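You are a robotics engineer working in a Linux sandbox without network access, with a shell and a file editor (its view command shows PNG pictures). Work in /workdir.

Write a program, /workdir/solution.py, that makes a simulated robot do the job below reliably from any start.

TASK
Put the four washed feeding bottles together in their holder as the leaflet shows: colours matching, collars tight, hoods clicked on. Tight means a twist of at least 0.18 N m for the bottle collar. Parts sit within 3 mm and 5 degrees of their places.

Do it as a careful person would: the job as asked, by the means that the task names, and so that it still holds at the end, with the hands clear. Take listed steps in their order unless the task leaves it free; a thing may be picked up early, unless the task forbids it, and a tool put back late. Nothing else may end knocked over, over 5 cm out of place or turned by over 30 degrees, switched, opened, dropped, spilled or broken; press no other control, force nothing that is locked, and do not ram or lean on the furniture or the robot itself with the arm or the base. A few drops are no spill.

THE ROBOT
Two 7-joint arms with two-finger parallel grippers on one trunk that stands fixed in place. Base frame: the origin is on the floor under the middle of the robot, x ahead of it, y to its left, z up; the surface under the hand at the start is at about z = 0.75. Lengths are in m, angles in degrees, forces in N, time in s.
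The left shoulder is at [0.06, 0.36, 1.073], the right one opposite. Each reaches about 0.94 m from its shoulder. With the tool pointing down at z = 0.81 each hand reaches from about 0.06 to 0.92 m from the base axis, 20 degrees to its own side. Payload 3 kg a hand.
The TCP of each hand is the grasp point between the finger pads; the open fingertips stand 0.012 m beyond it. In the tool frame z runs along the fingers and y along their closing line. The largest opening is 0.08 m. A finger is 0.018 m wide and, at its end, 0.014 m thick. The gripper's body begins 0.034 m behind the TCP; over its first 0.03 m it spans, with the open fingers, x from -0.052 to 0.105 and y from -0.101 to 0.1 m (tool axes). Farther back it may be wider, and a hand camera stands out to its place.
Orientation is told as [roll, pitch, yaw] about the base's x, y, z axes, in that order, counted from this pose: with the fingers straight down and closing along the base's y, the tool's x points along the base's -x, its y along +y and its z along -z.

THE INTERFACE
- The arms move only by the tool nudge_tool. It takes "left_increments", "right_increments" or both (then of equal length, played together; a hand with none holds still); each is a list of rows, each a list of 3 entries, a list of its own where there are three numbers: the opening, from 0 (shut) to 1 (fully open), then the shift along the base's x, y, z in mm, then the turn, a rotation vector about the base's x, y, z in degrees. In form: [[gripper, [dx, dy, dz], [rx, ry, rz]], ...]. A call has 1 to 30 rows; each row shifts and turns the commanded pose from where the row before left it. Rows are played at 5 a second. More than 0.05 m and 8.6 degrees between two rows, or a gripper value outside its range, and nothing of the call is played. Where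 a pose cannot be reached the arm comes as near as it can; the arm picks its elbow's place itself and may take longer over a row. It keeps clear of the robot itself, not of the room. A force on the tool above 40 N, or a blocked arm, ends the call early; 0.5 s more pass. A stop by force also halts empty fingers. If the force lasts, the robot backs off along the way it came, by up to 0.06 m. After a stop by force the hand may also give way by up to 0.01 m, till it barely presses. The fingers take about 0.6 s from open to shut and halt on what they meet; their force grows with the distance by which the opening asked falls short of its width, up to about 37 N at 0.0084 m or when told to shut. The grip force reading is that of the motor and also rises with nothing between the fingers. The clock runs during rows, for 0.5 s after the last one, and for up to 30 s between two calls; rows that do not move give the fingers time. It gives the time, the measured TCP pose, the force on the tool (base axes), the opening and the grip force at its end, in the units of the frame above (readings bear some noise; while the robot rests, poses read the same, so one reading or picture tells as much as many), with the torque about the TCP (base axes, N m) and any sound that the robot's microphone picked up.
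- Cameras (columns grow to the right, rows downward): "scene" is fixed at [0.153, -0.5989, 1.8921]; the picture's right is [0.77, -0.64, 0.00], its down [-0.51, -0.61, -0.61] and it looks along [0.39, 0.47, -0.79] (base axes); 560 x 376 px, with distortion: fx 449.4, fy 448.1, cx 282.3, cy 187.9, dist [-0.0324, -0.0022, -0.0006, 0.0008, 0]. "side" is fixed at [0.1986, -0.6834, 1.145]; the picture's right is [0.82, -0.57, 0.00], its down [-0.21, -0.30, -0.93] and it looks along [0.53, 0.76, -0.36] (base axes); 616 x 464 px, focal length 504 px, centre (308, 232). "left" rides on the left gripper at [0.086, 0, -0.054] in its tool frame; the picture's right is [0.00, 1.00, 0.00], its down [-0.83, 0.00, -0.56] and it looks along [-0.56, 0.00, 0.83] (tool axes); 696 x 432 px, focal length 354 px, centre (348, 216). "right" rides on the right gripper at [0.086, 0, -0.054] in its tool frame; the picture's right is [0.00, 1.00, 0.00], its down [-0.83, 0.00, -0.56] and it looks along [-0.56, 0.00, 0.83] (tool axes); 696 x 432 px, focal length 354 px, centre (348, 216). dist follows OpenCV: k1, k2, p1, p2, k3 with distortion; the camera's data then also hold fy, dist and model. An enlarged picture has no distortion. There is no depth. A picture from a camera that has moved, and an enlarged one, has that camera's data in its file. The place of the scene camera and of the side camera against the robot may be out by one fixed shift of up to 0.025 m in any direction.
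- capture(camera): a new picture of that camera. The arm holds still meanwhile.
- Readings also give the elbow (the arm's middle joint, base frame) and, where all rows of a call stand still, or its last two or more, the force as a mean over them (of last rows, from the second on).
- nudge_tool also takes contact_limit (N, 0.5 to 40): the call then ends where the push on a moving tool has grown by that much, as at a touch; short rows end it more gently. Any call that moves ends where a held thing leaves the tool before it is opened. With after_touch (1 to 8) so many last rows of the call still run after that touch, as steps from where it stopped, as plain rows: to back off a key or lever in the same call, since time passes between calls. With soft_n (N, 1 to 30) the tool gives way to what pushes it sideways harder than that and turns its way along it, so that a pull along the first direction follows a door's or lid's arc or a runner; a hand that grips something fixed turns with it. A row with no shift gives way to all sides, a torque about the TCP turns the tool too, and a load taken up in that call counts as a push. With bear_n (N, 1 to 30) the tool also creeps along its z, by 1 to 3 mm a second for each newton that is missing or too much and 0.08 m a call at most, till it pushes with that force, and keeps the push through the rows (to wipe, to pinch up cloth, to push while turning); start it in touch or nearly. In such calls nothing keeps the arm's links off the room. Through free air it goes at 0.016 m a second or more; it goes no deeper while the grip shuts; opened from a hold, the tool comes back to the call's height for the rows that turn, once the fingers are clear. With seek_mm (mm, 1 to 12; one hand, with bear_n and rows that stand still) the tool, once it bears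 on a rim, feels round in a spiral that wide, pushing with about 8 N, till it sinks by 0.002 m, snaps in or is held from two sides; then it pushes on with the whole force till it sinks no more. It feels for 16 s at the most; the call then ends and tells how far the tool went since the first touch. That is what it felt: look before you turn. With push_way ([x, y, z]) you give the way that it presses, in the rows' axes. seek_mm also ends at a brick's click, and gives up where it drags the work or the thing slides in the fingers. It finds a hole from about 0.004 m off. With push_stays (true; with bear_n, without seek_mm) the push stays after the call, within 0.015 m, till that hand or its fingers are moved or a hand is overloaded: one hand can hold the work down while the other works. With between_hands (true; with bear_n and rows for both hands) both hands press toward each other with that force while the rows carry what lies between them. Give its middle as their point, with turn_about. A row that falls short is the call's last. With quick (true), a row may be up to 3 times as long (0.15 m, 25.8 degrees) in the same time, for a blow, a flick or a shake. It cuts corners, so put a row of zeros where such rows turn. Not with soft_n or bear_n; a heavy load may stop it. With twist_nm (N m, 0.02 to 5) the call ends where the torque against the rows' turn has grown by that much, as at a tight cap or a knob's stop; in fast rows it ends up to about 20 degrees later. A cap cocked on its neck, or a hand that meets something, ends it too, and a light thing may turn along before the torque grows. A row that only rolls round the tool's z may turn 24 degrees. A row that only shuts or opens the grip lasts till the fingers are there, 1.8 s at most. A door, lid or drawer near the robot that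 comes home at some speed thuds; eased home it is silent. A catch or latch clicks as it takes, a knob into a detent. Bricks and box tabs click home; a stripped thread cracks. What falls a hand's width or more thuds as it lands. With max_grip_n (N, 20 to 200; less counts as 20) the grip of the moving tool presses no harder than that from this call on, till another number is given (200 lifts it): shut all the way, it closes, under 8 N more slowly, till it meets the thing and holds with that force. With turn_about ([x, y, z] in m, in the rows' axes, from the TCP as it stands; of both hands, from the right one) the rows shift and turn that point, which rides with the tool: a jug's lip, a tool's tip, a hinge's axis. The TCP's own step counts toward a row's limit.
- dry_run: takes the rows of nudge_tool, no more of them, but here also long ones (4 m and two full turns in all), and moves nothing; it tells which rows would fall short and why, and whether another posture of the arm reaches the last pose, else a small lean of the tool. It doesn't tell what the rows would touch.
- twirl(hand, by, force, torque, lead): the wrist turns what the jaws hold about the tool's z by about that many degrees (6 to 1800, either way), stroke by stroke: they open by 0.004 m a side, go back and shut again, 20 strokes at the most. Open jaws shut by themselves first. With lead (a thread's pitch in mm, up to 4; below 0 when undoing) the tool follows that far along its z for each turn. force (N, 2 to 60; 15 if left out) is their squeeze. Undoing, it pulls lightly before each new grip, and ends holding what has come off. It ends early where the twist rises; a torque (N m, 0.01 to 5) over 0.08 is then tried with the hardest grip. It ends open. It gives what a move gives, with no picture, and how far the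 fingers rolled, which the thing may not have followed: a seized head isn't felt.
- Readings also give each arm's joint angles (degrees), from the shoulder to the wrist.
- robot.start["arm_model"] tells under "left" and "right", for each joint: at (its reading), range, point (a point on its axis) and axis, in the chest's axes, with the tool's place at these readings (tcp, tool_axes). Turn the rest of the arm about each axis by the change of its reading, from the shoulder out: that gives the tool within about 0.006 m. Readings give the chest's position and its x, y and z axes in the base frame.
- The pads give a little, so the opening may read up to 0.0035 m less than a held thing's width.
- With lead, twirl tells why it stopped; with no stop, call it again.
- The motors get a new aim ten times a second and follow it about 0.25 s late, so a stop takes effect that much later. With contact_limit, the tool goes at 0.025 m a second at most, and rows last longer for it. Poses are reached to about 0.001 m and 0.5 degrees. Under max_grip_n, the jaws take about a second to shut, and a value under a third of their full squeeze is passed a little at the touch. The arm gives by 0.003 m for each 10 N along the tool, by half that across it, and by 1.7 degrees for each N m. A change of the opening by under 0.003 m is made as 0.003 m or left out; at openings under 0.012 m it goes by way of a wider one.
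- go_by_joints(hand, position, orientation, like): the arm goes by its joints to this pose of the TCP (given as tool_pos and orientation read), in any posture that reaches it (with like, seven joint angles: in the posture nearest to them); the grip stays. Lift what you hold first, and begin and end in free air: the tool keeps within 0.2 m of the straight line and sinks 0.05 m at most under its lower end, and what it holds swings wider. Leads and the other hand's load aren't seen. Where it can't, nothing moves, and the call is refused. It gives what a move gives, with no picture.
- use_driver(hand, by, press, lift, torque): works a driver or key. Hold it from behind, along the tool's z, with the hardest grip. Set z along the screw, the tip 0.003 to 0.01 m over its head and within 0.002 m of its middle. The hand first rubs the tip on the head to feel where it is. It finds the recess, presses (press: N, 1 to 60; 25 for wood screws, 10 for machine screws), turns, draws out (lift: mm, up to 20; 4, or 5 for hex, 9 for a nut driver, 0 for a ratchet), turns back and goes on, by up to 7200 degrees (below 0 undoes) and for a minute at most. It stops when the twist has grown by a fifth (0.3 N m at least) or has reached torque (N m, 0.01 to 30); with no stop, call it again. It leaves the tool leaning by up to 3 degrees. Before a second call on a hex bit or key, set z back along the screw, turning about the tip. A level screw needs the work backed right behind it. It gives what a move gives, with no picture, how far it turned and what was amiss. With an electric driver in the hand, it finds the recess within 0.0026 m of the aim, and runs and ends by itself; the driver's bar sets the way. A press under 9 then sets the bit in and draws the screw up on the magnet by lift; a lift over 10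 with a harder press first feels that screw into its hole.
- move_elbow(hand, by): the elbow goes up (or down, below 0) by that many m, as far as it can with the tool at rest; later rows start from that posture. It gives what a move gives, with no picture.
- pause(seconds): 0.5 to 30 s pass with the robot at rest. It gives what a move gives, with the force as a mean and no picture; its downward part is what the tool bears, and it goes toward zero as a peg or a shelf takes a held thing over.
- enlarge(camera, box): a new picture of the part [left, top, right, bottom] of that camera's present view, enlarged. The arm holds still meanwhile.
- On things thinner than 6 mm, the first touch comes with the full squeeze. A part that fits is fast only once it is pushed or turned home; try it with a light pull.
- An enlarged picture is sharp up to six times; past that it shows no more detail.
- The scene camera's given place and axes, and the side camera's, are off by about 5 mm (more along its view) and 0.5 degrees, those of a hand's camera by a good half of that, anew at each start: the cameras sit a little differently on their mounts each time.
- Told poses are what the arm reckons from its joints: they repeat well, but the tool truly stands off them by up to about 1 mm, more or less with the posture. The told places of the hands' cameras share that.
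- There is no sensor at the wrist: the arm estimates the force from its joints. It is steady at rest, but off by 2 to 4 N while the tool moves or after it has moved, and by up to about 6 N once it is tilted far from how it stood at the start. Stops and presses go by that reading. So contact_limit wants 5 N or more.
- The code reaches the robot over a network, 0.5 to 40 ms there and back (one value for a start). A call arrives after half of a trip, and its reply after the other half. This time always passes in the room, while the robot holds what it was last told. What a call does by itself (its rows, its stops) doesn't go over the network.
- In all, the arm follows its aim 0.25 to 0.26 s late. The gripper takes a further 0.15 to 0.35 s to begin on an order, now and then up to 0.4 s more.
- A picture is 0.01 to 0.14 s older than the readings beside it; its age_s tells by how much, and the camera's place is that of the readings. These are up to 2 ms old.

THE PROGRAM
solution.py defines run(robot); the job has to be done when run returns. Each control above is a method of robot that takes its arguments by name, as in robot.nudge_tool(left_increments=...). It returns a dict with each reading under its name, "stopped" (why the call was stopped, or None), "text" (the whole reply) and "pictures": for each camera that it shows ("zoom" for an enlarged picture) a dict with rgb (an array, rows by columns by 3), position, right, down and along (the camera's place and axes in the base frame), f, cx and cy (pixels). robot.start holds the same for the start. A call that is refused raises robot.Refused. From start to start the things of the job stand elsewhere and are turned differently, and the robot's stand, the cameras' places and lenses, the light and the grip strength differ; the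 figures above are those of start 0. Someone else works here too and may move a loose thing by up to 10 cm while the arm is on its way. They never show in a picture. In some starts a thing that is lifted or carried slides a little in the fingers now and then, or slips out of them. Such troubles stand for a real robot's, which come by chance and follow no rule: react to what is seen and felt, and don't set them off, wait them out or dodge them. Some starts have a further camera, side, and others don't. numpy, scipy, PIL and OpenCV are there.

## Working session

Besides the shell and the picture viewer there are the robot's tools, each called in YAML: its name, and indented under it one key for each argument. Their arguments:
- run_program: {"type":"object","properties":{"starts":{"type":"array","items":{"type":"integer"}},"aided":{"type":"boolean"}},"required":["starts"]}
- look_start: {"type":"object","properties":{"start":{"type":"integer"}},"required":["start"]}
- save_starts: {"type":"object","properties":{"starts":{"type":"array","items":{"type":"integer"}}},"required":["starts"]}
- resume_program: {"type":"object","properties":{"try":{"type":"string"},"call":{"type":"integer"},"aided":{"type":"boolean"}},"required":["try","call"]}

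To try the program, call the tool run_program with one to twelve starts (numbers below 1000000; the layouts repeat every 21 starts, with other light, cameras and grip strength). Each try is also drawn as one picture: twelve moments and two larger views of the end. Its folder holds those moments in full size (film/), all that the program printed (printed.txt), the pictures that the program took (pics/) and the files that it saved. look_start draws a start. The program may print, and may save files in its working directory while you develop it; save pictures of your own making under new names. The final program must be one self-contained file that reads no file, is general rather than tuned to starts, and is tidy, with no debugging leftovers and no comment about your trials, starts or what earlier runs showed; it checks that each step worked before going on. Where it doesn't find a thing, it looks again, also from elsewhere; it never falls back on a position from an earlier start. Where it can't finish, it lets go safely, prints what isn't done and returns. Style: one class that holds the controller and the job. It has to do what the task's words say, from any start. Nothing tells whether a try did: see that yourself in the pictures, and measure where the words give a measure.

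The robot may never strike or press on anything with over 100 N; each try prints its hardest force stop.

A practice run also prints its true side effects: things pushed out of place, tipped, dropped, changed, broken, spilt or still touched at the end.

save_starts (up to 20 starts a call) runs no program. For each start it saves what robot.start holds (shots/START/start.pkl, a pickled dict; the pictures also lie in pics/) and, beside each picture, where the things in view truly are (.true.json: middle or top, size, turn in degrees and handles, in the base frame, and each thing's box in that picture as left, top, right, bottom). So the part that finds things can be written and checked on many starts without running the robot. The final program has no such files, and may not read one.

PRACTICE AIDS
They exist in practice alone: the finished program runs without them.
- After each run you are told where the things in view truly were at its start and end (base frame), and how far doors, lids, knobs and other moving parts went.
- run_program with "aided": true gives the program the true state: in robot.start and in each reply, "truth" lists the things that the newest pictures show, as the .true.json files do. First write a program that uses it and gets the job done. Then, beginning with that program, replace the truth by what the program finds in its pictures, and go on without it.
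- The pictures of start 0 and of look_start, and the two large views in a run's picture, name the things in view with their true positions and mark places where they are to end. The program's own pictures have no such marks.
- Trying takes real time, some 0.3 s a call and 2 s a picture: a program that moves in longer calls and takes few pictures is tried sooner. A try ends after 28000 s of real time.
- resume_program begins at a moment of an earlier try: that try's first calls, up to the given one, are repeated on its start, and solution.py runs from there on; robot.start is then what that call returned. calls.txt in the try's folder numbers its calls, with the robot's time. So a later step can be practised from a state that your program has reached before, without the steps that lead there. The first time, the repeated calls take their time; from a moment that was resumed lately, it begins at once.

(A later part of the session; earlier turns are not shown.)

```bash
cd /workdir && sed -n 1,430p src/d_job.py
```

```text
PARK = np.array([.33, .45, 1.08])           # where the left hand waits, the right one opposite
# Camera places of the survey, counted from the holder's middle: ahead, to the hand's side, tool yaw and pitch.
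TOUR = [(-.14, .16, 0, 22), (-.14, .40, 0, 22), (.03, .28, 90, 22), (.19, .40, 180, 30), (.17, .14, 180, 30)]
STILL = [0, 0, 0], [0, 0, 0]
SETBACKS = 12                               # so many things may go wrong before the job is given up


class BottleAssembly:
    """Puts the feeding bottles together. A step that fails raises RuntimeError; the table is then surveyed anew."""

    def __init__(self, robot):
        self.robot, self.state = robot, robot.start
        self.arms = {hand: make_arm(robot.start, hand) for hand in SIDE}
        self.lenses = {hand: Record(gain=np.ones(3), shift=np.zeros(3), twist=np.zeros(3)) for hand in SIDE}
        self.asked = {hand: robot.start[hand + '_gripper_width'] for hand in SIDE}
        self.held = dict.fromkeys(SIDE)     # a part with its place in the tool frame
        self.level = set()                  # hands in the posture for holding a bottle from the side
        self.mounted = {colour: [] for colour in COLOURS}
        self.screwed, self.tight = set(), set()
        self.stacks, self.loose, self.fixtures, self.floor = {}, [], [], None
        self.holes, self.failed, self.heard, self.tours = [], [], '', 0

    # ---- moving

    def call(self, control, **arguments):
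        self.state = getattr(self.robot, control)(**arguments)
        self.heard += str(self.state.get('heard') or '')
        return self.state['stopped']

    def pose(self, hand):
        R = Rotation.from_euler('xyz', self.state[hand + '_orientation'], degrees=True).as_matrix() @ DOWNWARD
        return np.array(self.state[hand + '_tool_pos']), R

    def rows(self, hand, steps):
        opening = float(np.clip(self.asked[hand] / .08, 0, 1))
        return {hand + '_increments': [[opening, [*map(float, shift)], [*map(float, twist)]] for shift, twist in steps]}

    def play(self, hand, steps, **options):
        """Play steps of a shift (mm) and a turn (degrees); gives the reason if they were stopped."""
        for first in range(0, len(steps), 30):
            stopped = self.call('nudge_tool', **self.rows(hand, steps[first:first + 30]), **options)
            if stopped:
                return stopped

    def steps(self, hand, poses, length, angle=8):
        """Steps of at most this length and angle that lead the hand from pose to pose, with a halt at each."""
        steps = []
        for start, end in zip([self.pose(hand), *poses], poses):
            p, R = glide(self.arms[hand], start, end, 100)
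            count = max(np.linalg.norm(p[-1] - p[0]) / length, angle_between(R[1:], R[:-1]).max() * 99 / angle)
            p, R = glide(self.arms[hand], start, end, int(count) + 2)
            steps += [*zip(np.diff(p, axis=0) / MM, np.degrees(rotvec(R[1:] @ R[:-1].swapaxes(1, 2)))), STILL]
        return steps

    def reaches(self, hand, poses):
        return 'every row is in reach' in self.robot.dry_run(**self.rows(hand, self.steps(hand, poses, .2, 30)))['text']

    def move(self, hand, *poses, length=.04, **options):
        """Go straight from pose to pose; tells whether the last was reached without touching anything."""
        for _ in range(3):
            stopped = self.play(hand, self.steps(hand, poses, length), **options)
            if not (stopped and 'left the tool' in stopped and self.held[hand]):
                break
            self.check_held(hand, self.look(hand))
            poses = poses[-1:] if len(poses) == 1 else self.route(hand, *poses[-1])
        if stopped and not options:
            raise RuntimeError(f'the {hand} hand was {stopped}')
        return not stopped

    def settle(self, hand, p, R):
        """Take out what is left between a pose and the hand, unless the arm can't get there."""
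        self.move(hand, (p, R))
        now = self.pose(hand)
        if np.linalg.norm(now[0] - p) > 3 * MM or angle_between(now[1], R) > 2:
            self.failed.append((hand, p, R))
            raise RuntimeError(f'the {hand} hand does not reach {p.round(3)}')

    def route(self, hand, p, R):
        """Poses that lead up, across and down to a pose, as low as things allow."""
        start, balls = self.pose(hand), hand_balls(self.asked[hand] if not self.held[hand] else .05, self.held[hand])
        path, axes = glide(self.arms[hand], start, (p, R), 40)
        for height in np.arange(min(start[0][2], p[2]), 1.14, .02):
            ends = at_height(path[[0, -1], :2], height)
            ends[:, 2] = np.maximum(height, path[[0, -1], 2])
            centres = placed(balls, np.linspace(*ends, len(path)), axes)
            if clearance(centres, balls[:, 3], self.things()).min() > .02 and centres[..., 2].min() > MAT + .03:
                break
        else:
            ends[:, 2] = np.maximum(1.05, path[[0, -1], 2])
        return [(ends[0], start[1]), (ends[1], R), (p, R)]

    def travel(self, hand, p, R):
        self.move(hand, *self.route(hand, p, R))
        self.settle(hand, p, R)

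    def rise(self, hand, by):
        p, R = self.pose(hand)
        self.move(hand, (p + by * UP, R), length=.02)

    def grip(self, hand, opening):
        """Ask for an opening and wait for it; gives the width that the fingers have then."""
        self.asked[hand] = opening
        self.play(hand, [STILL] * 3)
        return self.state[hand + '_gripper_width']

    def change_posture(self, hand, p, R, seed=None):
        joints = np.degrees(inverse(self.arms[hand], p[None], R[None], seed)[0][0])
        orientation = Rotation.from_matrix(R @ DOWNWARD).as_euler('xyz', degrees=True)
        if self.call('go_by_joints', hand=hand, position=p.tolist(), orientation=orientation.tolist(), like=joints.tolist()):
            raise RuntimeError(f'the {hand} arm was {self.state["stopped"]}')

    def park(self, hand):
        p, R, now = PARK * [1, SIDE[hand], 1], tool_axes(0), self.pose(hand)
        self.asked[hand] = .08 if not self.held[hand] else self.asked[hand]
        if hand in self.level:
            self.travel(hand, at_height(now[0][:2] - .06 * now[1][:2, 2], PARK[2]), now[1])
            self.change_posture(hand, p, R)
            self.level.remove(hand)
        elif np.linalg.norm(now[0] - p) > .01:
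            self.move(hand, (at_height(now[0][:2], max(now[0][2], 1.05)), now[1]), (p, R))

    # ---- seeing

    def look(self, hand):
        self.play(hand, [STILL])
        picture = self.robot.capture(camera=hand)['pictures'][hand]
        return make_view(picture, self.lenses[hand], self.pose(hand), self.state[hand + '_gripper_width'])

    def view_from(self, hand, eye, yaw, pitch):
        """Take a picture with the camera at this place, or as near to it as the arm reaches."""
        arm, R = self.arms[hand], tool_axes(yaw, pitch)
        places = eye - R @ CAMERA - np.outer(np.arange(0, .3, .02), heading(bearing(arm, eye)))
        reached = inverse(arm, places, np.tile(R, (len(places), 1, 1)))[1]
        self.move(hand, (places[reached.argmax()], R))
        return self.look(hand)

    def rings(self):
        return [stack[0] for stack in self.stacks.values()]

    def centre(self):
        return np.mean([ring.p for ring in self.rings()], 0)

    def things(self):
        return self.loose + self.fixtures + sum(self.stacks.values(), []) + ([holder_base(self.rings())] if self.stacks else [])

    def locate_holder(self, views):
        """Find the rings, or the bottles that stand in them; tells whether that worked."""
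        anchors = [search('bottle' if self.mounted[colour] else 'ring', colour, views, [view.clear for view in views],
                          self.centre() if self.stacks else (.65, .03), .25 if self.stacks else (.3, .4)) for colour in COLOURS]
        row = row_of_rings(anchors)
        if row is not None:
            self.stacks = {colour: stack_up(make_part('ring', colour, foot), self.mounted[colour])
                           for colour, foot in zip(COLOURS, row)}
        return row is not None

    def find_holder(self):
        views = []
        self.park('right')
        self.park('left')
        for x, y in (.5, .05), (.6, -.05), (.6, .2), (.42, 0):
            views.append(self.view_from('left', np.array([x, y, 1.2]), 0, 12))
            self.calibrate(views)
            if self.locate_holder(views):
                return
        raise RuntimeError('the holder is not to be seen')

    def calibrate(self, views):
        """Set the colour balance and the rough place of the camera that took these views."""
        views[0].lens.gain, views[0].lens.shift = balance(views), pad_shift(views)
        for view in views:
            develop(view)

    def tour(self):
        """Pictures of the table from both hands, each time from somewhat different places."""
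        views, random = [], np.random.default_rng(self.tours)
        for hand in sorted(SIDE, key=lambda hand: -self.pose(hand)[0][0]):
            self.park(OTHER[hand])
            self.rise(hand, max(1.05 - self.pose(hand)[0][2], 0))
            for ahead, aside, yaw, pitch in TOUR:
                eye = at_height(self.centre()[:2] + [ahead, aside * SIDE[hand]], 1.12)
                eye += random.uniform([-.05, -.06, 0], [.02, .1, .08]) * (self.tours > 0)
                views.append(self.view_from(hand, eye, -SIDE[hand] * yaw, pitch))
            if not self.tours:
                self.calibrate(views[-len(TOUR):])
        self.tours += 1
        return views

    def wanted(self):
        """Kind and colour of each part that is neither mounted nor known to lie on the table."""
        wanted = [(kind, TINTS.get(kind, colour)) for kind in ('bottle', 'collar', 'hood', 'teat', 'tube')
                  for colour in COLOURS if kind not in self.mounted[colour]]
        for part in self.loose:
            wanted.remove((part.kind, part.colour))
        return wanted

    def locate_parts(self, views):
        """Search the table for the wanted parts, taking the clear sightings first, and then the tops of the bottles."""
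        for least in .72, .45:
            for kind, colour in self.wanted():
                known = self.things()
                masks = [unexplained(view, known) for view in views]
                found = [search(kind, colour, views, masks, self.centre() + [.02, 0, 0], (.32, .57), known)]
                if self.tours > 1:
                    tops = [self.seat(kind, place).p for place in self.places_for(kind, colour)]
                    found.append(search_perched(kind, colour, views, [view.clear for view in views], tops))
                found = [part for part in found if part and part.score > least]
                for part in found:
                    refine(part, views, known, 4 * MM, (9, 9, 9, 20, 20, 20))
                best = max(found, key=lambda part: part.quality, default=None)
                if best and best.quality > .2:
                    self.loose.append(best)

    def locate_fixtures(self, views):
        """The leaflet, the drying blocks, and bounds for the hands on both sides of the table."""
        centre = self.centre()
        walls = [make_box(centre + [0, side * .78, 0], np.eye(3), (1, .1, 1)) for side in (1, -1)]
        self.fixtures = [find_leaflet(views, centre), *walls]
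        self.holes += find_holes(views, [unexplained(view, self.things()) for view in views], centre, (.3, .5))
        standing = [part.p[:2] for part in self.loose if part.kind == 'tube' and part.a[2] > .95]
        self.fixtures += row_of_blocks(self.holes + standing)

    def survey(self):
        """Look over the whole table and work out where everything is."""
        if not self.stacks:
            self.find_holder()
        views, lenses = self.tour(), list(self.lenses.values())
        if not self.follow_holder(views, 8 * MM) and not (self.locate_holder(views) and self.follow_holder(views, 8 * MM)):
            self.stacks = {}
            raise RuntimeError('the holder is not where it was')
        fit([[ring] for ring in self.rings()], views, self.things(), 0, (2, 2, .3, .2, .2, 1), lenses=lenses)
        self.loose = [part for part in self.loose if showing(part, views, self.things()) > .6]
        if not self.fixtures:
            self.locate_fixtures(views)
        self.locate_parts(views)
        fit([[part] for part in self.loose + self.rings()], views, self.things(), 0, (3, 3, 1, 2, 2, 2), lenses=lenses)
        self.locate_fixtures(views)
        self.floor = map_floor(views, [unexplained(view, self.things()) for view in views], self.centre())
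        self.square_rings()
        for part in self.loose:
            for colour in self.places_for(part.kind, part.colour):
                if self.sits_right(part, colour) and part.kind != 'hood':
                    self.count_in(part, colour)

    def square_rings(self):
        """Set the rings upright on the plate again, in one evenly spaced row."""
        centre, way = self.centre(), unit((self.rings()[-1].p - self.rings()[0].p) * [1, 1, 0])
        for k, ring in enumerate(self.rings()):
            ring.p, ring.a = at_height((centre + (k - 1.5) * RING_PITCH * way)[:2], PLATE), UP

    def follow_holder(self, views, reach, around=()):
        """Fit the holder as a whole, with what stands in it; tells whether it shows there."""
        parts = sum(self.stacks.values(), [])
        fit([parts], views, self.things() + list(around), reach, (9, 9, .02, .02, .02, 4))
        return max(part.quality for part in parts) > .3

    def follow_stack(self, colour, view, around=()):
        """Fit the holder, then one bottle in its ring with all that is mounted on it."""
        if not self.follow_holder([view], 3 * MM, around):
            raise RuntimeError('the holder is not where it was')
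        ring, *parts = self.stacks[colour]
        if parts:
            fit([parts], [view], self.things() + list(around), 0, (2, 2, .02, .02, .02, .02))
        return (parts or [ring])[0].p

    def check_held(self, hand, view):
        """Measure how the part sits in the hand; gives it in the base frame."""
        (p, R), hold = view.tool, self.held[hand]
        part = fit_held(hold, view)
        if abs(view.opening - hold.grip.width) > 5 * MM or (hold.grip.ask and part.quality < .2):
            self.held[hand] = None
            raise RuntimeError(f'the {hold.kind} is not in the {hand} hand')
        if part.quality > .25:
            hold.p, hold.a = (part.p - p) @ R, part.a @ R
        return make_part(hold.kind, hold.colour, p + R @ hold.p, R @ hold.a)

    # ---- planning

    def options(self, hand, holds, goal, R=DOWNWARD):
        """Tool poses at which the holds meet the goal, and their costs."""
        own = [goal] + [part for stack in self.stacks.values() for part in stack
                        if np.linalg.norm((stack[0].p - goal.p)[:2]) < .02]
        others = [thing for thing in self.things() if all(thing is not part for part in own)]
        p, R, cost = approaches(self.arms[hand], holds, goal, others, own, self.floor, R)
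        for failed_hand, place, axes in self.failed:
            near = np.linalg.norm((p - place)[..., :2], axis=2) < .02
            cost += 4 * (failed_hand == hand) * near * (np.sum(R * axes, (2, 3)) > 1 + 2 * np.cos(np.radians(40)))
        return p, R, cost

    def hold_costs(self, goal):
        """For each hand and each way to hold the part: what it costs to be at the goal."""
        return np.array([self.options(hand, HOLDS[goal.kind], goal)[2].min(1) for hand in SIDE])

    def seat(self, kind, colour):
        """The part as it is to be let go on a bottle or in its ring."""
        foot = self.stacks[colour][kind != 'bottle'].p
        return make_part(kind, TINTS.get(kind, colour), at_height(foot[:2], PLATE + SEATS[kind] + THREAD * (kind == 'collar')))

    def places_for(self, kind, colour):
        """The colours of the places that are ready for such a part."""
        return [place for place in COLOURS if len(self.mounted[place]) == STEPS.index(kind) and TINTS.get(kind, place) == colour]

    def sits_right(self, part, colour):
        return np.linalg.norm(part.p - self.seat(part.kind, colour).p) < 4 * MM and tilt_of(part.a) < 6

    def count_in(self, part, colour):
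        """Note that a loose part has become mounted."""
        self.loose = [other for other in self.loose if other is not part]
        self.stacks[colour].append(self.seat(part.kind, colour))
        self.mounted[colour].append(part.kind)

    def resting_place(self, part, first, last=0., avoid=()):
        """A place on the table that the part can be moved to and on from, with the costs of that first move.
        first and last are the hold costs where it is and where it has to go."""
        things = [thing for thing in self.things() if thing is not part] + list(avoid)
        shape, best = SHAPES[part.kind], (np.inf, None, None)
        for spot in free_spots(self.floor, things, np.array([.5, self.centre()[1], TABLE]), np.hypot(shape.radius, shape.height / 2)):
            toward = bearing(self.arms['left' if spot[1] > self.centre()[1] - .05 else 'right'], spot) + np.pi
            rests = [(LYING[part.kind], toward + angle) for angle in (0, .9, -.9)]
            for tilt, angle in rests if part.kind == 'tube' else [(0, 0)] + rests * int(part.a[2] < .5):
                rest = resting(part, spot, tilt, angle)
                there = self.hold_costs(rest)
                total = np.min(first + there) + np.min(there + last) + 3 * (tilt > 0)
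                if total < best[0]:
                    best = total, rest, first + there
            if best[0] < 15:
                break
        if best[1] is None:
            raise RuntimeError(f'there is no way to move the {part.colour} {part.kind}')
        return best[1:]

    # ---- handling

    def hover(self, hand, hold, goal, lift, look):
        """Bring the hand over the best pose for the goal, look, and follow until it is there; gives that pose.
        look takes a view and gives the goal as it is then known."""
        for attempt in range(4):
            now = self.pose(hand)
            p, R, cost = (column[0] for column in self.options(hand, [hold], goal, now[1]))
            cost += angle_between(R, now[1]) / 200 + .7 * attempt * (np.arange(len(R)) > 0)
            for best in np.argsort(cost)[:np.sum(cost < np.inf)]:
                if attempt and angle_between(R[best], now[1]) < 6 and np.linalg.norm(p[best] + lift * UP - now[0]) < .012:
                    return p[best], R[best]
                if self.reaches(hand, self.route(hand, p[best] + lift * UP, R[best]) + [(p[best], R[best])]):
                    break
                self.failed.append((hand, p[best], R[best]))
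            else:
                self.failed.append((hand, *now))
                raise RuntimeError(f'the {hand} hand has no room at the {goal.colour} {goal.kind}')
            self.travel(hand, p[best] + lift * UP, R[best])
            goal = look(self.look(hand))
        raise RuntimeError(f'the {goal.colour} {goal.kind} does not keep its place')

    def descend(self, hand, p, R):
        """Go down gently to a pose; gives how far above it the hand touched something."""
        self.move(hand, (p, R), length=3 * MM, contact_limit=7)
        return self.pose(hand)[0][2] - p[2]

    def close_on(self, hand, hold, part):
        """Look closely at a part, come down on it and grip it."""
        def look(view):
            refine(part, [view], self.things(), 5 * MM, (6, 6, .7, 5, 5, 5))
            if part.quality < .25:
                self.failed.append((hand, *view.tool))
                raise RuntimeError(f'the {part.colour} {part.kind} is not where it was')
            return part

        self.park(OTHER[hand])
        self.asked[hand] = .08
        p, R = self.hover(hand, hold, part, HOVER, look)
        self.asked[hand] = hold.grip.clear
        self.move(hand, (p + HOVER * UP, R))
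        self.move(hand, (p + .03 * UP, R), length=.01, contact_limit=8)
        self.settle(hand, p + .03 * UP, R)
        if self.descend(hand, p, R) > 2.5 * MM or abs(self.grip(hand, hold.grip.ask) - hold.grip.width) > 5 * MM:
            self.failed.append((hand, p, R))
            self.let_go(hand, hold.grip.clear)
            raise RuntimeError(f'the {hand} hand missed the {part.colour} {part.kind}')

    def let_go(self, hand, opening):
        self.held[hand] = None
        self.grip(hand, opening)
        self.rise(hand, HOVER)
        self.grip(hand, .08)

    def take(self, part, costs):
        """Pick a part up by the cheapest hand and hold; gives that hand."""
        row, column = np.unravel_index(costs.argmin(), costs.shape)
        hand, hold = list(SIDE)[row], HOLDS[part.kind][column]
        self.close_on(hand, hold, part)
        p, R = self.pose(hand)
        a = unit(part.a @ R * [1, 0, 1])
        self.held[hand] = Record(kind=part.kind, colour=part.colour, grip=hold.grip, a=a, p=(part.p - p) @ R * [1, 0, 1])
        self.loose = [other for other in self.loose if other is not part]
        self.rise(hand, HOVER)
        self.check_held(hand, self.look(hand))
        return hand

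    def set_down(self, hand, rest):
        """Put the held part on the table."""
        def look(view):
            self.check_held(hand, view)
            return rest

        grip = self.held[hand].grip
        p, R = self.hover(hand, self.held[hand], rest, .03, look)
        self.settle(hand, p + .02 * UP, R)
        self.descend(hand, p, R)
        self.loose.append(rest)
        self.let_go(hand, grip.clear)

    def insert(self, hand, colour):
        """Put the held part in its place on a bottle or in its ring, and check that it sits there."""
        def look(view):
            self.follow_stack(colour, view, [self.check_held(hand, view)])
            return self.seat(kind, colour)

        kind, grip = self.held[hand].kind, self.held[hand].grip
        top = max(part.p[2] + SHAPES[part.kind].height for part in self.stacks[colour])
        lift = top - self.seat(kind, colour).p[2] + .015
        for _ in range(3):
            p, R = self.hover(hand, self.held[hand], self.seat(kind, colour), lift, look)
            for _ in range(2):
                self.settle(hand, p + (lift - .008) * UP, R)
            short = self.descend(hand, p, R)
            if 4 * MM < short < .025 and kind in ('bottle', 'collar', 'hood'):
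                self.play(hand, [STILL] * 5, bear_n=8, seek_mm=3, push_way=[0, 0, -1])
                short = self.pose(hand)[0][2] - p[2]
            if short < 4 * MM:
                break
            self.rise(hand, lift - short)
```

```bash
cd /workdir && sed -n '431,$p' src/d_job.py
```

```text
        else:
            self.failed.append((hand, p, R))
            raise RuntimeError(f'the {kind} does not go onto the {colour} place')
        clicked = kind != 'hood' or self.press_home(hand)
        part = self.seat(kind, colour)
        self.loose.append(part)
        self.let_go(hand, grip.clear)
        self.check_seated(hand, part, colour)
        if not clicked:
            raise RuntimeError(f'the {colour} hood did not click')
        self.count_in(part, colour)

    def check_seated(self, hand, part, colour):
        view = self.look(hand)
        self.follow_stack(colour, view)
        refine(part, [view], self.things(), 3 * MM, (2, 2, 2, 4, 4, 4))
        if part.quality < .2 or not self.sits_right(part, colour):
            raise RuntimeError(f'the {part.kind} does not sit right on the {colour} place')

    def press_home(self, hand):
        """Push the held hood down till it clicks; tells whether it did."""
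        self.heard = ''
        self.grip(hand, 0)
        for force in 22, 26, 30:
            if 'snap' not in self.heard:
                self.play(hand, [STILL] * 10, bear_n=force, push_way=[0, 0, -1])
        self.play(hand, [STILL] * 8, bear_n=1, push_way=[0, 0, -1])
        return 'snap' in self.heard

    def mount(self, kind):
        """Bring the easiest part of this kind to its place, or else one to where it can be taken better."""
        seats = {colour: self.hold_costs(self.seat(kind, colour)) for colour in COLOURS if kind not in self.mounted[colour]}
        parts = [(part, self.hold_costs(part)) for part in self.loose if part.kind == kind]
        jobs = [(part, colour, first, last) for part, first in parts for colour, last in seats.items()
                if part.colour == TINTS.get(kind, colour)]
        if not jobs:
            raise RuntimeError(f'a {kind} is not to be seen')
        part, colour, first, last = min(jobs, key=lambda job: (np.min(job[2] + job[3]), np.min(job[2])))
        if np.min(first + last) < np.inf:
            self.insert(self.take(part, first + last), colour)
        else:
            rest, costs = self.resting_place(part, first, last)
            self.set_down(self.take(part, costs), rest)

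    # ---- the collars

    def make_room(self):
        """Slide the empty holder a little if both hands could not otherwise work on each bottle."""
        move = holder_shift(self.arms, self.rings(), self.loose, self.fixtures, self.floor)
        if move is None or not np.any(move):
            return
        ring, centre, (shift, twist) = self.rings()[1], self.centre(), move
        costs = self.hold_costs(ring)
        row, column = np.unravel_index(costs.argmin(), costs.shape)
        hand, hold = list(SIDE)[row], HOLDS['ring'][column]
        self.close_on(hand, hold, ring)
        p, R = self.pose(hand)
        self.move(hand, (centre + shift + turn(twist) @ (p - centre), turn(twist) @ R), length=3 * MM, contact_limit=8)
        twist = rotvec(self.pose(hand)[1] @ R.T) * UP
        shift_parts(self.rings(), (self.pose(hand)[0] - p) * [1, 1, 0], twist, p)
        self.square_rings()
        self.let_go(hand, hold.grip.clear)
        if not self.follow_holder([self.look(hand)], 4 * MM):
            raise RuntimeError('the holder did not follow the hand')

    def over_collar(self, hand, colour, R):
        """Look at a bottle from above and put the open fingers round its collar; gives the place of the TCP."""
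        self.asked[hand] = .08
        self.travel(hand, at_height(self.stacks[colour][1].p[:2], PLATE + COLLAR_GRIP + HOVER), R)
        p = at_height(self.follow_stack(colour, self.look(hand))[:2], PLATE + COLLAR_GRIP)
        self.asked[hand] = GRIPS['collar'][0].clear
        for _ in range(2):
            self.settle(hand, p + .035 * UP, R)
        if self.descend(hand, p, R) > 3 * MM:
            self.rise(hand, HOVER)
            raise RuntimeError(f'something is in the way at the {colour} collar')
        return p

    def run_down(self, colour):
        """Screw a collar down its thread, till it goes no lower and the bottle turns with it."""
        foot, grip = self.stacks[colour][1].p, GRIPS['collar'][0]
        hand = min(SIDE, key=lambda hand: np.linalg.norm(foot - self.arms[hand].point[1]))
        R = tool_axes(np.degrees(bearing(self.arms[hand], foot) + SIDE[hand] * self.arms[hand].limits[6].mean()) + 127)
        self.park(OTHER[hand])
        p = self.over_collar(hand, colour, R) + MM * UP
        for stroke in range(6):
            self.move(hand, (p, R))
            self.grip(hand, 0)
            self.play(hand, [STILL] * 4, bear_n=6)
            high = self.pose(hand)[0][2]
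            self.play(hand, [([0, 0, 0], [0, 0, -8.4])] * 30, bear_n=6)
            sunk, p = high - self.pose(hand)[0][2], at_height(self.pose(hand)[0][:2], p[2])
            self.play(hand, [([0, 0, 2], [0, 0, 0])])
            self.grip(hand, grip.clear)
            self.move(hand, (p, self.pose(hand)[1]))
            if stroke > 1 and sunk < 1.2 * MM:
                break
        self.let_go(hand, grip.clear)
        collar = self.stacks[colour][-1]
        collar.p = at_height(collar.p[:2], PLATE + SEATS['collar'])
        self.screwed.add(colour)

    def clear_front(self):
        """Move the parts away that stand where a hand has to go to hold a bottle from the side."""
        plate = holder_base(self.rings())
        front = make_box(plate.p - .17 * plate.axes[0], plate.axes, (.17, .24, .1))
        for part in list(self.loose):
            if gap_to(front, part.p) < .03 and any(
                    stance(self.arms, self.stacks, colour, self.fixtures + [part], self.floor)[0] >
                    stance(self.arms, self.stacks, colour, self.fixtures, self.floor)[0] + 1
                    for colour in COLOURS if colour not in self.tight):
                rest, costs = self.resting_place(part, self.hold_costs(part), avoid=[front])
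                self.set_down(self.take(part, costs), rest)

    def twist(self, hand):
        """Turn the gripped collar against the other hand till both feel it tight; tells whether they did."""
        def torques():
            return np.array([self.state[hand + '_torque'][2], -self.state[OTHER[hand] + '_torque'][2]])

        before = torques()
        for step in range(1, 13):
            if self.play(hand, [([0, 0, 0], [0, 0, -1])] * 2 + [STILL] * 3):
                return False
            felt = torques() - before
            if step >= 4 and felt.mean() > .5 and felt.min() > .35:
                return True
        return False

    def tighten(self):
        """Tighten the easiest collar that is left, with one hand holding its bottle from the side."""
        stances = {colour: stance(self.arms, self.stacks, colour, self.loose + self.fixtures, self.floor)
                   for colour in COLOURS if colour not in self.tight}
        colour = min(stances, key=lambda colour: stances[colour][0] - 2 * (stances[colour][1] in self.level))
        _, steady, angle = stances[colour]
        if steady is None:
            raise RuntimeError(f'there is no room to hold the {colour} bottle')
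        hand, (p, R) = OTHER[steady], (column[0] for column in side_poses(self.stacks[colour], np.array([angle])))
        if steady not in self.level:
            self.park(hand)
            self.park(steady)
            self.level.add(steady)
            self.change_posture(steady, at_height(p[:2] - .06 * R[:2, 2], PARK[2]), R, SIDE_POSTURE)
        self.travel(steady, p + .14 * UP, R)
        self.follow_stack(colour, self.look(steady))
        p = side_poses(self.stacks[colour], np.array([angle]))[0][0]
        self.asked[steady] = .066
        self.settle(steady, p + .12 * UP, R)
        self.move(steady, (p, R), length=5 * MM, contact_limit=8)
        gripped = abs(self.pose(steady)[0][2] - p[2]) < 4 * MM and abs(self.grip(steady, 0) - .05) < 5 * MM
        for _ in range(4 if gripped else 0):
            R = tool_axes(angle + 192)
            if self.pose(hand)[0][2] > PLATE + COLLAR_GRIP + .02:
                self.move(hand, (at_height(p[:2], 1.06), R))
                top = self.over_collar(hand, colour, R)
            self.move(hand, (top, R))
            self.grip(hand, 0)
            tight = self.twist(hand)
            self.grip(hand, GRIPS['collar'][0].clear)
            if tight:
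                self.tight.add(colour)
                break
        self.free_hands()
        if colour not in self.tight:
            self.screwed.discard(colour)
            raise RuntimeError(f'the {colour} collar did not get tight')

    def free_hands(self):
        """Open both hands and lift them clear, the one on the collar first."""
        for hand in sorted(SIDE, key=lambda hand: hand in self.level):
            height = self.pose(hand)[0][2]
            if not self.held[hand] and height < .94:
                self.grip(hand, min(self.state[hand + '_gripper_width'] + .012, .08) if self.asked[hand] < .05 else self.asked[hand])
                self.rise(hand, (.95 if hand in self.level else 1.06) - height)

    # ---- the job

    def left_to_do(self):
        """The steps that are not done, in the leaflet's order."""
        steps = []
        for kind in STEPS:
            steps += [(kind, colour) for colour in COLOURS if kind not in self.mounted[colour]]
            if kind == 'collar':
                steps += [('tightening', colour) for colour in COLOURS if colour not in self.tight]
        return steps

    def next_step(self):
        step = self.left_to_do()[0][0]
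        unscrewed = [colour for colour in COLOURS if 'collar' in self.mounted[colour] and colour not in self.screwed]
        if step != 'tightening' or unscrewed:
            for hand in list(self.level):
                self.park(OTHER[hand])
                self.park(hand)
        if unscrewed:
            self.run_down(unscrewed[0])
        elif step == 'tightening':
            if not self.level:
                self.clear_front()
            self.tighten()
        else:
            self.mount(step)

    def let_go_safely(self):
        """Put down whatever is held, and take the hands out of the way."""
        self.free_hands()
        for hand in SIDE:
            if self.held[hand]:
                p, R = self.pose(hand)
                hold = self.held[hand]
                part = make_part(hold.kind, hold.colour, p + R @ hold.p, R @ hold.a)
                first = np.full((2, len(HOLDS[hold.kind])), np.inf)
                first[list(SIDE).index(hand), np.argmax([(other.grip is hold.grip) * (2 + other.a @ hold.a)
                                                         for other in HOLDS[hold.kind]])] = 0
                self.set_down(hand, self.resting_place(part, first)[0])
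        for hand in sorted(SIDE, key=lambda hand: hand in self.level):
            self.park(hand)

    def run(self):
        for _ in range(SETBACKS):
            try:
                self.let_go_safely()
                self.survey()
                if self.wanted() and self.tours == 1:
                    self.survey()
                if not any(self.mounted.values()):
                    self.make_room()
                while self.left_to_do():
                    self.next_step()
                break
            except (RuntimeError, self.robot.Refused) as trouble:
                print('Setback:', trouble)
        try:
            self.let_go_safely()
        except (RuntimeError, self.robot.Refused) as trouble:
            print('The hands could not be cleared:', trouble)
        left = ', '.join(f'{step} ({colour})' for step, colour in self.left_to_do())
        print(f'Not done: {left}' if left else 'All four bottles are put together.')


def run(robot):
    BottleAssembly(robot).run()
```

```bash
cd /workdir && cat dev/logging_tail.py src/build.py dev/rp.py dev/ed.py; cat py; ls; ls runs | tail -30
```

```text
# ================= development logging =================
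import pickle, time, traceback, os
np.set_printoptions(precision=4, suppress=True, linewidth=200)
_J = Record(job=None, n=0, calls=0, quiet=0)
def _t(): return f"[{_J.calls} t{_J.job.state['clock']:.0f}]"
def _d(p): return f"{p.kind}/{p.colour} {(p.p / MM).round(1)} t{tilt_of(p.a):.0f} q{p.quality:.2f}"
def _draw(v, parts, name):
    im = np.clip(v.rgb * v.lens.gain, 0, 255).astype(np.uint8)
    for p in parts:
        if p.kind == 'box': continue
        P, N, T, s = outline(p, v.eye, max(1.5 * MM, np.linalg.norm(p.p - v.eye) / 70)); k = ~hidden(P, v.eye, [o for o in parts if o is not p and o.kind != 'box'])
        for (x, y), f in zip(project(v, P[k]), s[k]):
            if abs(x) < 3000 and abs(y) < 3000: cv2.circle(im, (int(x * 16), int(y * 16)), 12, (255, 0, 0) if f else (0, 255, 255), -1, cv2.LINE_AA, 4)
    cv2.putText(im, name, (4, 16), 0, .55, (255, 0, 255), 2)
    cv2.imwrite(f'v_{name}.jpg', im[..., ::-1], [cv2.IMWRITE_JPEG_QUALITY, 80])
class _Counted:
    def __init__(s, r): s.r = r; s.start = r.start; s.Refused = r.Refused
    def __getattr__(s, n):
        def f(**k):
            _J.calls += 1; r = getattr(s.r, n)(**k)
            _J.text = r['text']
            if r.get('truth'): _J.truth = r['truth']
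            return r
        return f
def _truth(p):
    T = [t for t in getattr(_J, 'truth', []) if {'bottle': 'feeding', 'ring': 'xx'}.get(p.kind, p.kind) in t['name']]
    if not T: return ''
    t = min(T, key=lambda t: np.linalg.norm(middle(p) - t['centre'])); e = (middle(p) - t['centre']) / MM
    return f" ERR {e.round(1)} tilt {t['tilt']}" if np.linalg.norm(e) < 25 else ''
class Logged(BottleAssembly):
    def __init__(s, robot):
        super().__init__(_Counted(robot)); _J.job = s; s.last = None; s.inhand = []
    def call(s, control, **k):
        st = super().call(control, **k)
        if st or s.state.get('heard'):
            h = k.get('hand') or [h for h in SIDE if h + '_increments' in k][0]
            print(_t(), '   stop', (st or '')[:130].split('; the comm')[0], s.state.get('heard'), s.state[h + '_tool_pos'], 'F', s.state[h + '_force'], 'w', s.state[h + '_gripper_width'])
        return st
    def flush(s):
        if s.last:
            v, name = s.last; s.last = None; _draw(v, s.loose + sum(s.stacks.values(), []) + s.inhand, name); s.inhand = []
    def play(s, hand, steps, **k):
        s.flush(); r = super().play(hand, steps, **k)
        if 'bear_n' in k: print(_t(), '   bear', k, s.state[hand + '_tool_pos'], 'F', s.state[hand + '_force'], 'w', s.state[hand + '_gripper_width'], [l[:200] for l in s.state['text'].split('\n') if not l.startswith(('left', 'right', 'chest', 'clock', 'truth'))] if 'seek_mm' in k else '')
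        return r
    def look(s, hand):
        v = super().look(hand); v.n = _J.calls; v.hand = hand; s.last = v, f'{_J.calls:04d}'
        _J.views[v.n] = (hand, v.tool, v.opening); return v
    def tour(s):
        s.views = super().tour(); return s.views
    def survey(s):
        t = time.process_time(); super().survey()
        print(_t(), 'SURVEY', s.centre(), len(s.fixtures) - 3, 'blocks; wanted', s.wanted(), f'cpu {time.process_time() - t:.0f}', [(l.shift / MM).round(1) for l in s.lenses.values()])
        print('   weak:', [_d(p) + f' s{getattr(p, "score", 0):.2f}' for p in s.loose if p.quality < .35 or getattr(p, 'score', 1) < .65])
        for v in s.views: _draw(v, s.loose + sum(s.stacks.values(), []), f'{v.n:04d}')
        s.last = None; s.dump()
    def dump(s):
        pickle.dump({k: v for k, v in vars(s).items() if k not in ('robot', 'state', 'views', 'last', 'inhand') and (k != 'floor' or _J.floor is not v)}, open(f'state_{_J.calls:04d}.pkl', 'wb')); _J.floor = s.floor
        pickle.dump(_J.views, open('views.pkl', 'wb'))
    def next_step(s):
        s.flush(); s.dump(); print(_t(), 'STEP', s.left_to_do()[0][0])
        try: super().next_step()
        except Exception: s.flush(); s.dump(); print(_t(), 'FAILED'); raise
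    def close_on(s, hand, hold, part):
        was = middle(part); print(_t(), ' take', hand, _d(part), f'slant {np.degrees(np.arctan2(hold.a[0], -hold.a[2])):.0f} w{hold.grip.width}')
        try: super().close_on(hand, hold, part)
        finally: print(_t(), '   seen', _d(part), 'moved', ((middle(part) - was) / MM).round(1), _truth(part), 'tool', s.state[hand + '_orientation'], 'w', s.state[hand + '_gripper_width'], s.state[hand + '_grasp_force'])
    def check_held(s, hand, view):
        h = s.held[hand]; p, a = h.p, h.a; global fit_held; keep = fit_held; got = []
        def spy(*k): got.append(keep(*k)); s.inhand = [got[0]]; return got[0]
        fit_held = spy
        try: part = super().check_held(hand, view)
        except RuntimeError: print(_t(), '   lost', _d(got[0]), view.opening); raise
        finally: fit_held = keep
        part.quality = got[0].quality
        print(_t(), f'   held d{((h.p - p) / MM).round(1)} da{np.degrees(np.cross(a, h.a)).round(1)} q{part.quality:.2f} w{view.opening}', _truth(part)); return part
    def follow_stack(s, colour, view, around=()):
        k = s.stacks[colour]; was = k[len(k) > 1].p; p = super().follow_stack(colour, view, around)
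        print(_t(), f'   stack {colour} {(p / MM).round(1)} d{((p - was) / MM).round(1)} off-ring {((p - k[0].p) / MM).round(1)[:2]} q', [round(float(x.quality), 2) for x in k], _truth(k[len(k) > 1])); return p
    def descend(s, hand, p, R):
        r = super().descend(hand, p, R); print(_t(), f'   down {((s.pose(hand)[0] - p) / MM).round(1)} F', s.state[hand + '_force'], f'tilt {tilt_of(-R[:, 2]):.0f}'); return r
    def check_seated(s, hand, part, colour):
        try: super().check_seated(hand, part, colour)
        finally: print(_t(), '   seated', _d(part), 'off', ((part.p - s.seat(part.kind, colour).p) / MM).round(1), _truth(part))
    def settle(s, hand, p, R):
        try: super().settle(hand, p, R)
        except RuntimeError: print(_t(), '   SHORT', p, Rotation.from_matrix(R @ DOWNWARD).as_euler('xyz', degrees=True).round(), s.state[hand + '_tool_pos'], s.state[hand + '_orientation'], s.state[hand + '_joint angles']); raise
    def reaches(s, hand, poses):
        r = super().reaches(hand, poses)
        if not r: print(_t(), '   DRY', hand, poses[-1][0], Rotation.from_matrix(poses[-1][1] @ DOWNWARD).as_euler('xyz', degrees=True).round(), _J.text[:260])
        return r
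    def set_down(s, hand, rest):
        print(_t(), ' set down', _d(rest)); super().set_down(hand, rest)
    def make_room(s):
        c = s.centre(); super().make_room(); print(_t(), 'ROOM', ((s.centre() - c) / MM).round(1), [round(float(stance(s.arms, {k: stack_up(v[0], ('bottle', 'teat')) for k, v in s.stacks.items()}, c, s.fixtures, s.floor)[0]), 1) for c in COLOURS])
    def twist(s, hand):
        log, play = [], s.play
        def spy(*a, **k):
            r = play(*a, **k); log.append((s.state[hand + '_torque'][2], s.state[OTHER[hand] + '_torque'][2])); return r
        log.append((s.state[hand + '_torque'][2], s.state[OTHER[hand] + '_torque'][2])); s.play = spy
        try: r = super().twist(hand)
        finally: del s.play
        print(_t(), '   twist', hand, r, log, 'F', s.state[hand + '_force'], s.state[OTHER[hand] + '_force'], s.state[OTHER[hand] + '_joint angles']); return r
def run(robot):
    _J.views = {}; _J.floor = None
    job = Logged(robot)
    if RESUME:
        import glob
        for f in sorted(glob.glob(f'/workdir/runs/{RESUME[0]}/state_*.pkl')):
            if int(f[-8:-4]) <= RESUME[1]: vars(job).update(pickle.load(open(f, 'rb')))
        _J.calls = RESUME[1]; skip = [1, 1]
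        for k, n in enumerate(('let_go_safely', 'survey')):
            def once(k=k, n=n): delattr(job, n)
            setattr(job, n, once)
    try: job.run()
    except Exception: traceback.print_exc(file=__import__('sys').stdout)
    job.flush(); print(_t(), 'END')
import sys
parts=[open(f'/workdir/src/{f}.py').read().strip('\n') for f in('head','a_geometry','b_vision','c_planning','d_job')]
text=parts[0]+'\n\n'+'\n\n\n'.join(parts[1:])+'\n'
if sys.argv[1:2]==['dev']:
    text+=f"\nRESUME = {(sys.argv[2],int(sys.argv[3])) if sys.argv[2:] else None}\n"+open('/workdir/dev/logging_tail.py').read()
open('/workdir/solution.py','w').write(text); compile(text,'solution.py','exec'); print(text.count('\n'),'lines')
import sys,os; os.environ['OMP_NUM_THREADS']=os.environ['OPENBLAS_NUM_THREADS']='1'
sys.path.insert(0,'/workdir/dev')
from vt import *
import json,copy
def state(run,call):
    S={}
    for f in sorted(glob.glob(f'/workdir/runs/{run}/state_*.pkl')):
        if int(f[-8:-4])<=call: S.update(pickle.load(open(f,'rb')))
    if 'floor' not in S:
        F=[f for f in sorted(glob.glob(f'/workdir/runs/{run}/floor_*.pkl')) if int(f[-8:-4])<=call]
        S['floor']=pickle.load(open(F[-1],'rb')) if F else pickle.load(open(f"/tmp/scene{105+int(run.split('start')[1])%21}.pkl",'rb'))[3]
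    return Record(**S)
def view(run,call,S=None):
    S=S or state(run,call); V=pickle.load(open(f'/workdir/runs/{run}/views.pkl','rb'))
    caps=[int(l.split()[0]) for l in open(f'/workdir/runs/{run}/calls.txt') if l.split()[-1]=='capture']
    pics=[f for f in sorted(glob.glob(f'/workdir/runs/{run}/pics/*.png'),key=lambda f:int(f.split('/')[-1].split('_')[0])) if not f.split('/')[-1].startswith('000')]
    f=pics[caps.index(call)-len(caps)]; P=json.load(open(f[:-3]+'json')); P['rgb']=cv2.imread(f)[...,::-1].copy()
    hand,tool,opening=V[call]; v=make_view(P,S.lenses[hand],tool,opening); v.hand=hand; return v
def things(S):
    R=[s[0] for s in S.stacks.values()]
    return S.loose+S.fixtures+sum(S.stacks.values(),[])+[holder_base(R)]
def nearest(S,p,kind=None): return min([x for x in S.loose if kind in(None,x.kind)],key=lambda x:np.linalg.norm(x.p[:2]-p[:2]))
def d(p): return f"{p.kind}/{p.colour} {(p.p / MM).round(1)} t{tilt_of(p.a):.1f} q{p.quality:.2f}"
def show(ims,n=2,scale=1): sheet(ims,'/tmp/a.png',n,scale)
exec(compile(open('/workdir/src/d_job.py').read(),'/workdir/src/d_job.py','exec'))
def job(run,call):
    j=BottleAssembly.__new__(BottleAssembly); vars(j).update(vars(state(run,call))); return j
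def ed(f,*pairs):
    p=f if f.startswith('/') else f'/workdir/src/{f}.py'; s=open(p).read()
    for a,b in zip(pairs[::2],pairs[1::2]):
        assert s.count(a)==1,(s.count(a),a); s=s.replace(a,b)
    open(p,'w').write(s)
def between(f,a,b,new):
    p=f if f.startswith('/') else f'/workdir/src/{f}.py'; s=open(p).read(); assert s.count(a)==1,(s.count(a),a)
    i=s.index(a); j=s.index(b,i+len(a)) if b else len(s); open(p,'w').write(s[:i]+new+s[j:])
#!/bin/bash
export OMP_NUM_THREADS=1 OPENBLAS_NUM_THREADS=1 PYTHONPATH=$PYTHONPATH:/workdir/dev
rm -f /tmp/a.png; exec python3 "$@"
dev
pics
py
runs
shots
solution.py
src
start0
017_start0
018_start0
019_start0
020_start0
021_start0
022_start0
023_start0
024_start2
024_start20
025_start105
025_start106
025_start107
025_start108
025_start109
025_start110
025_start111
025_start112
025_start113
025_start114
025_start120
025_start125
026_start0
026_start3
026_start4
027_start4
028_start0
028_start3
028_start4
028_start6
029_start6
```

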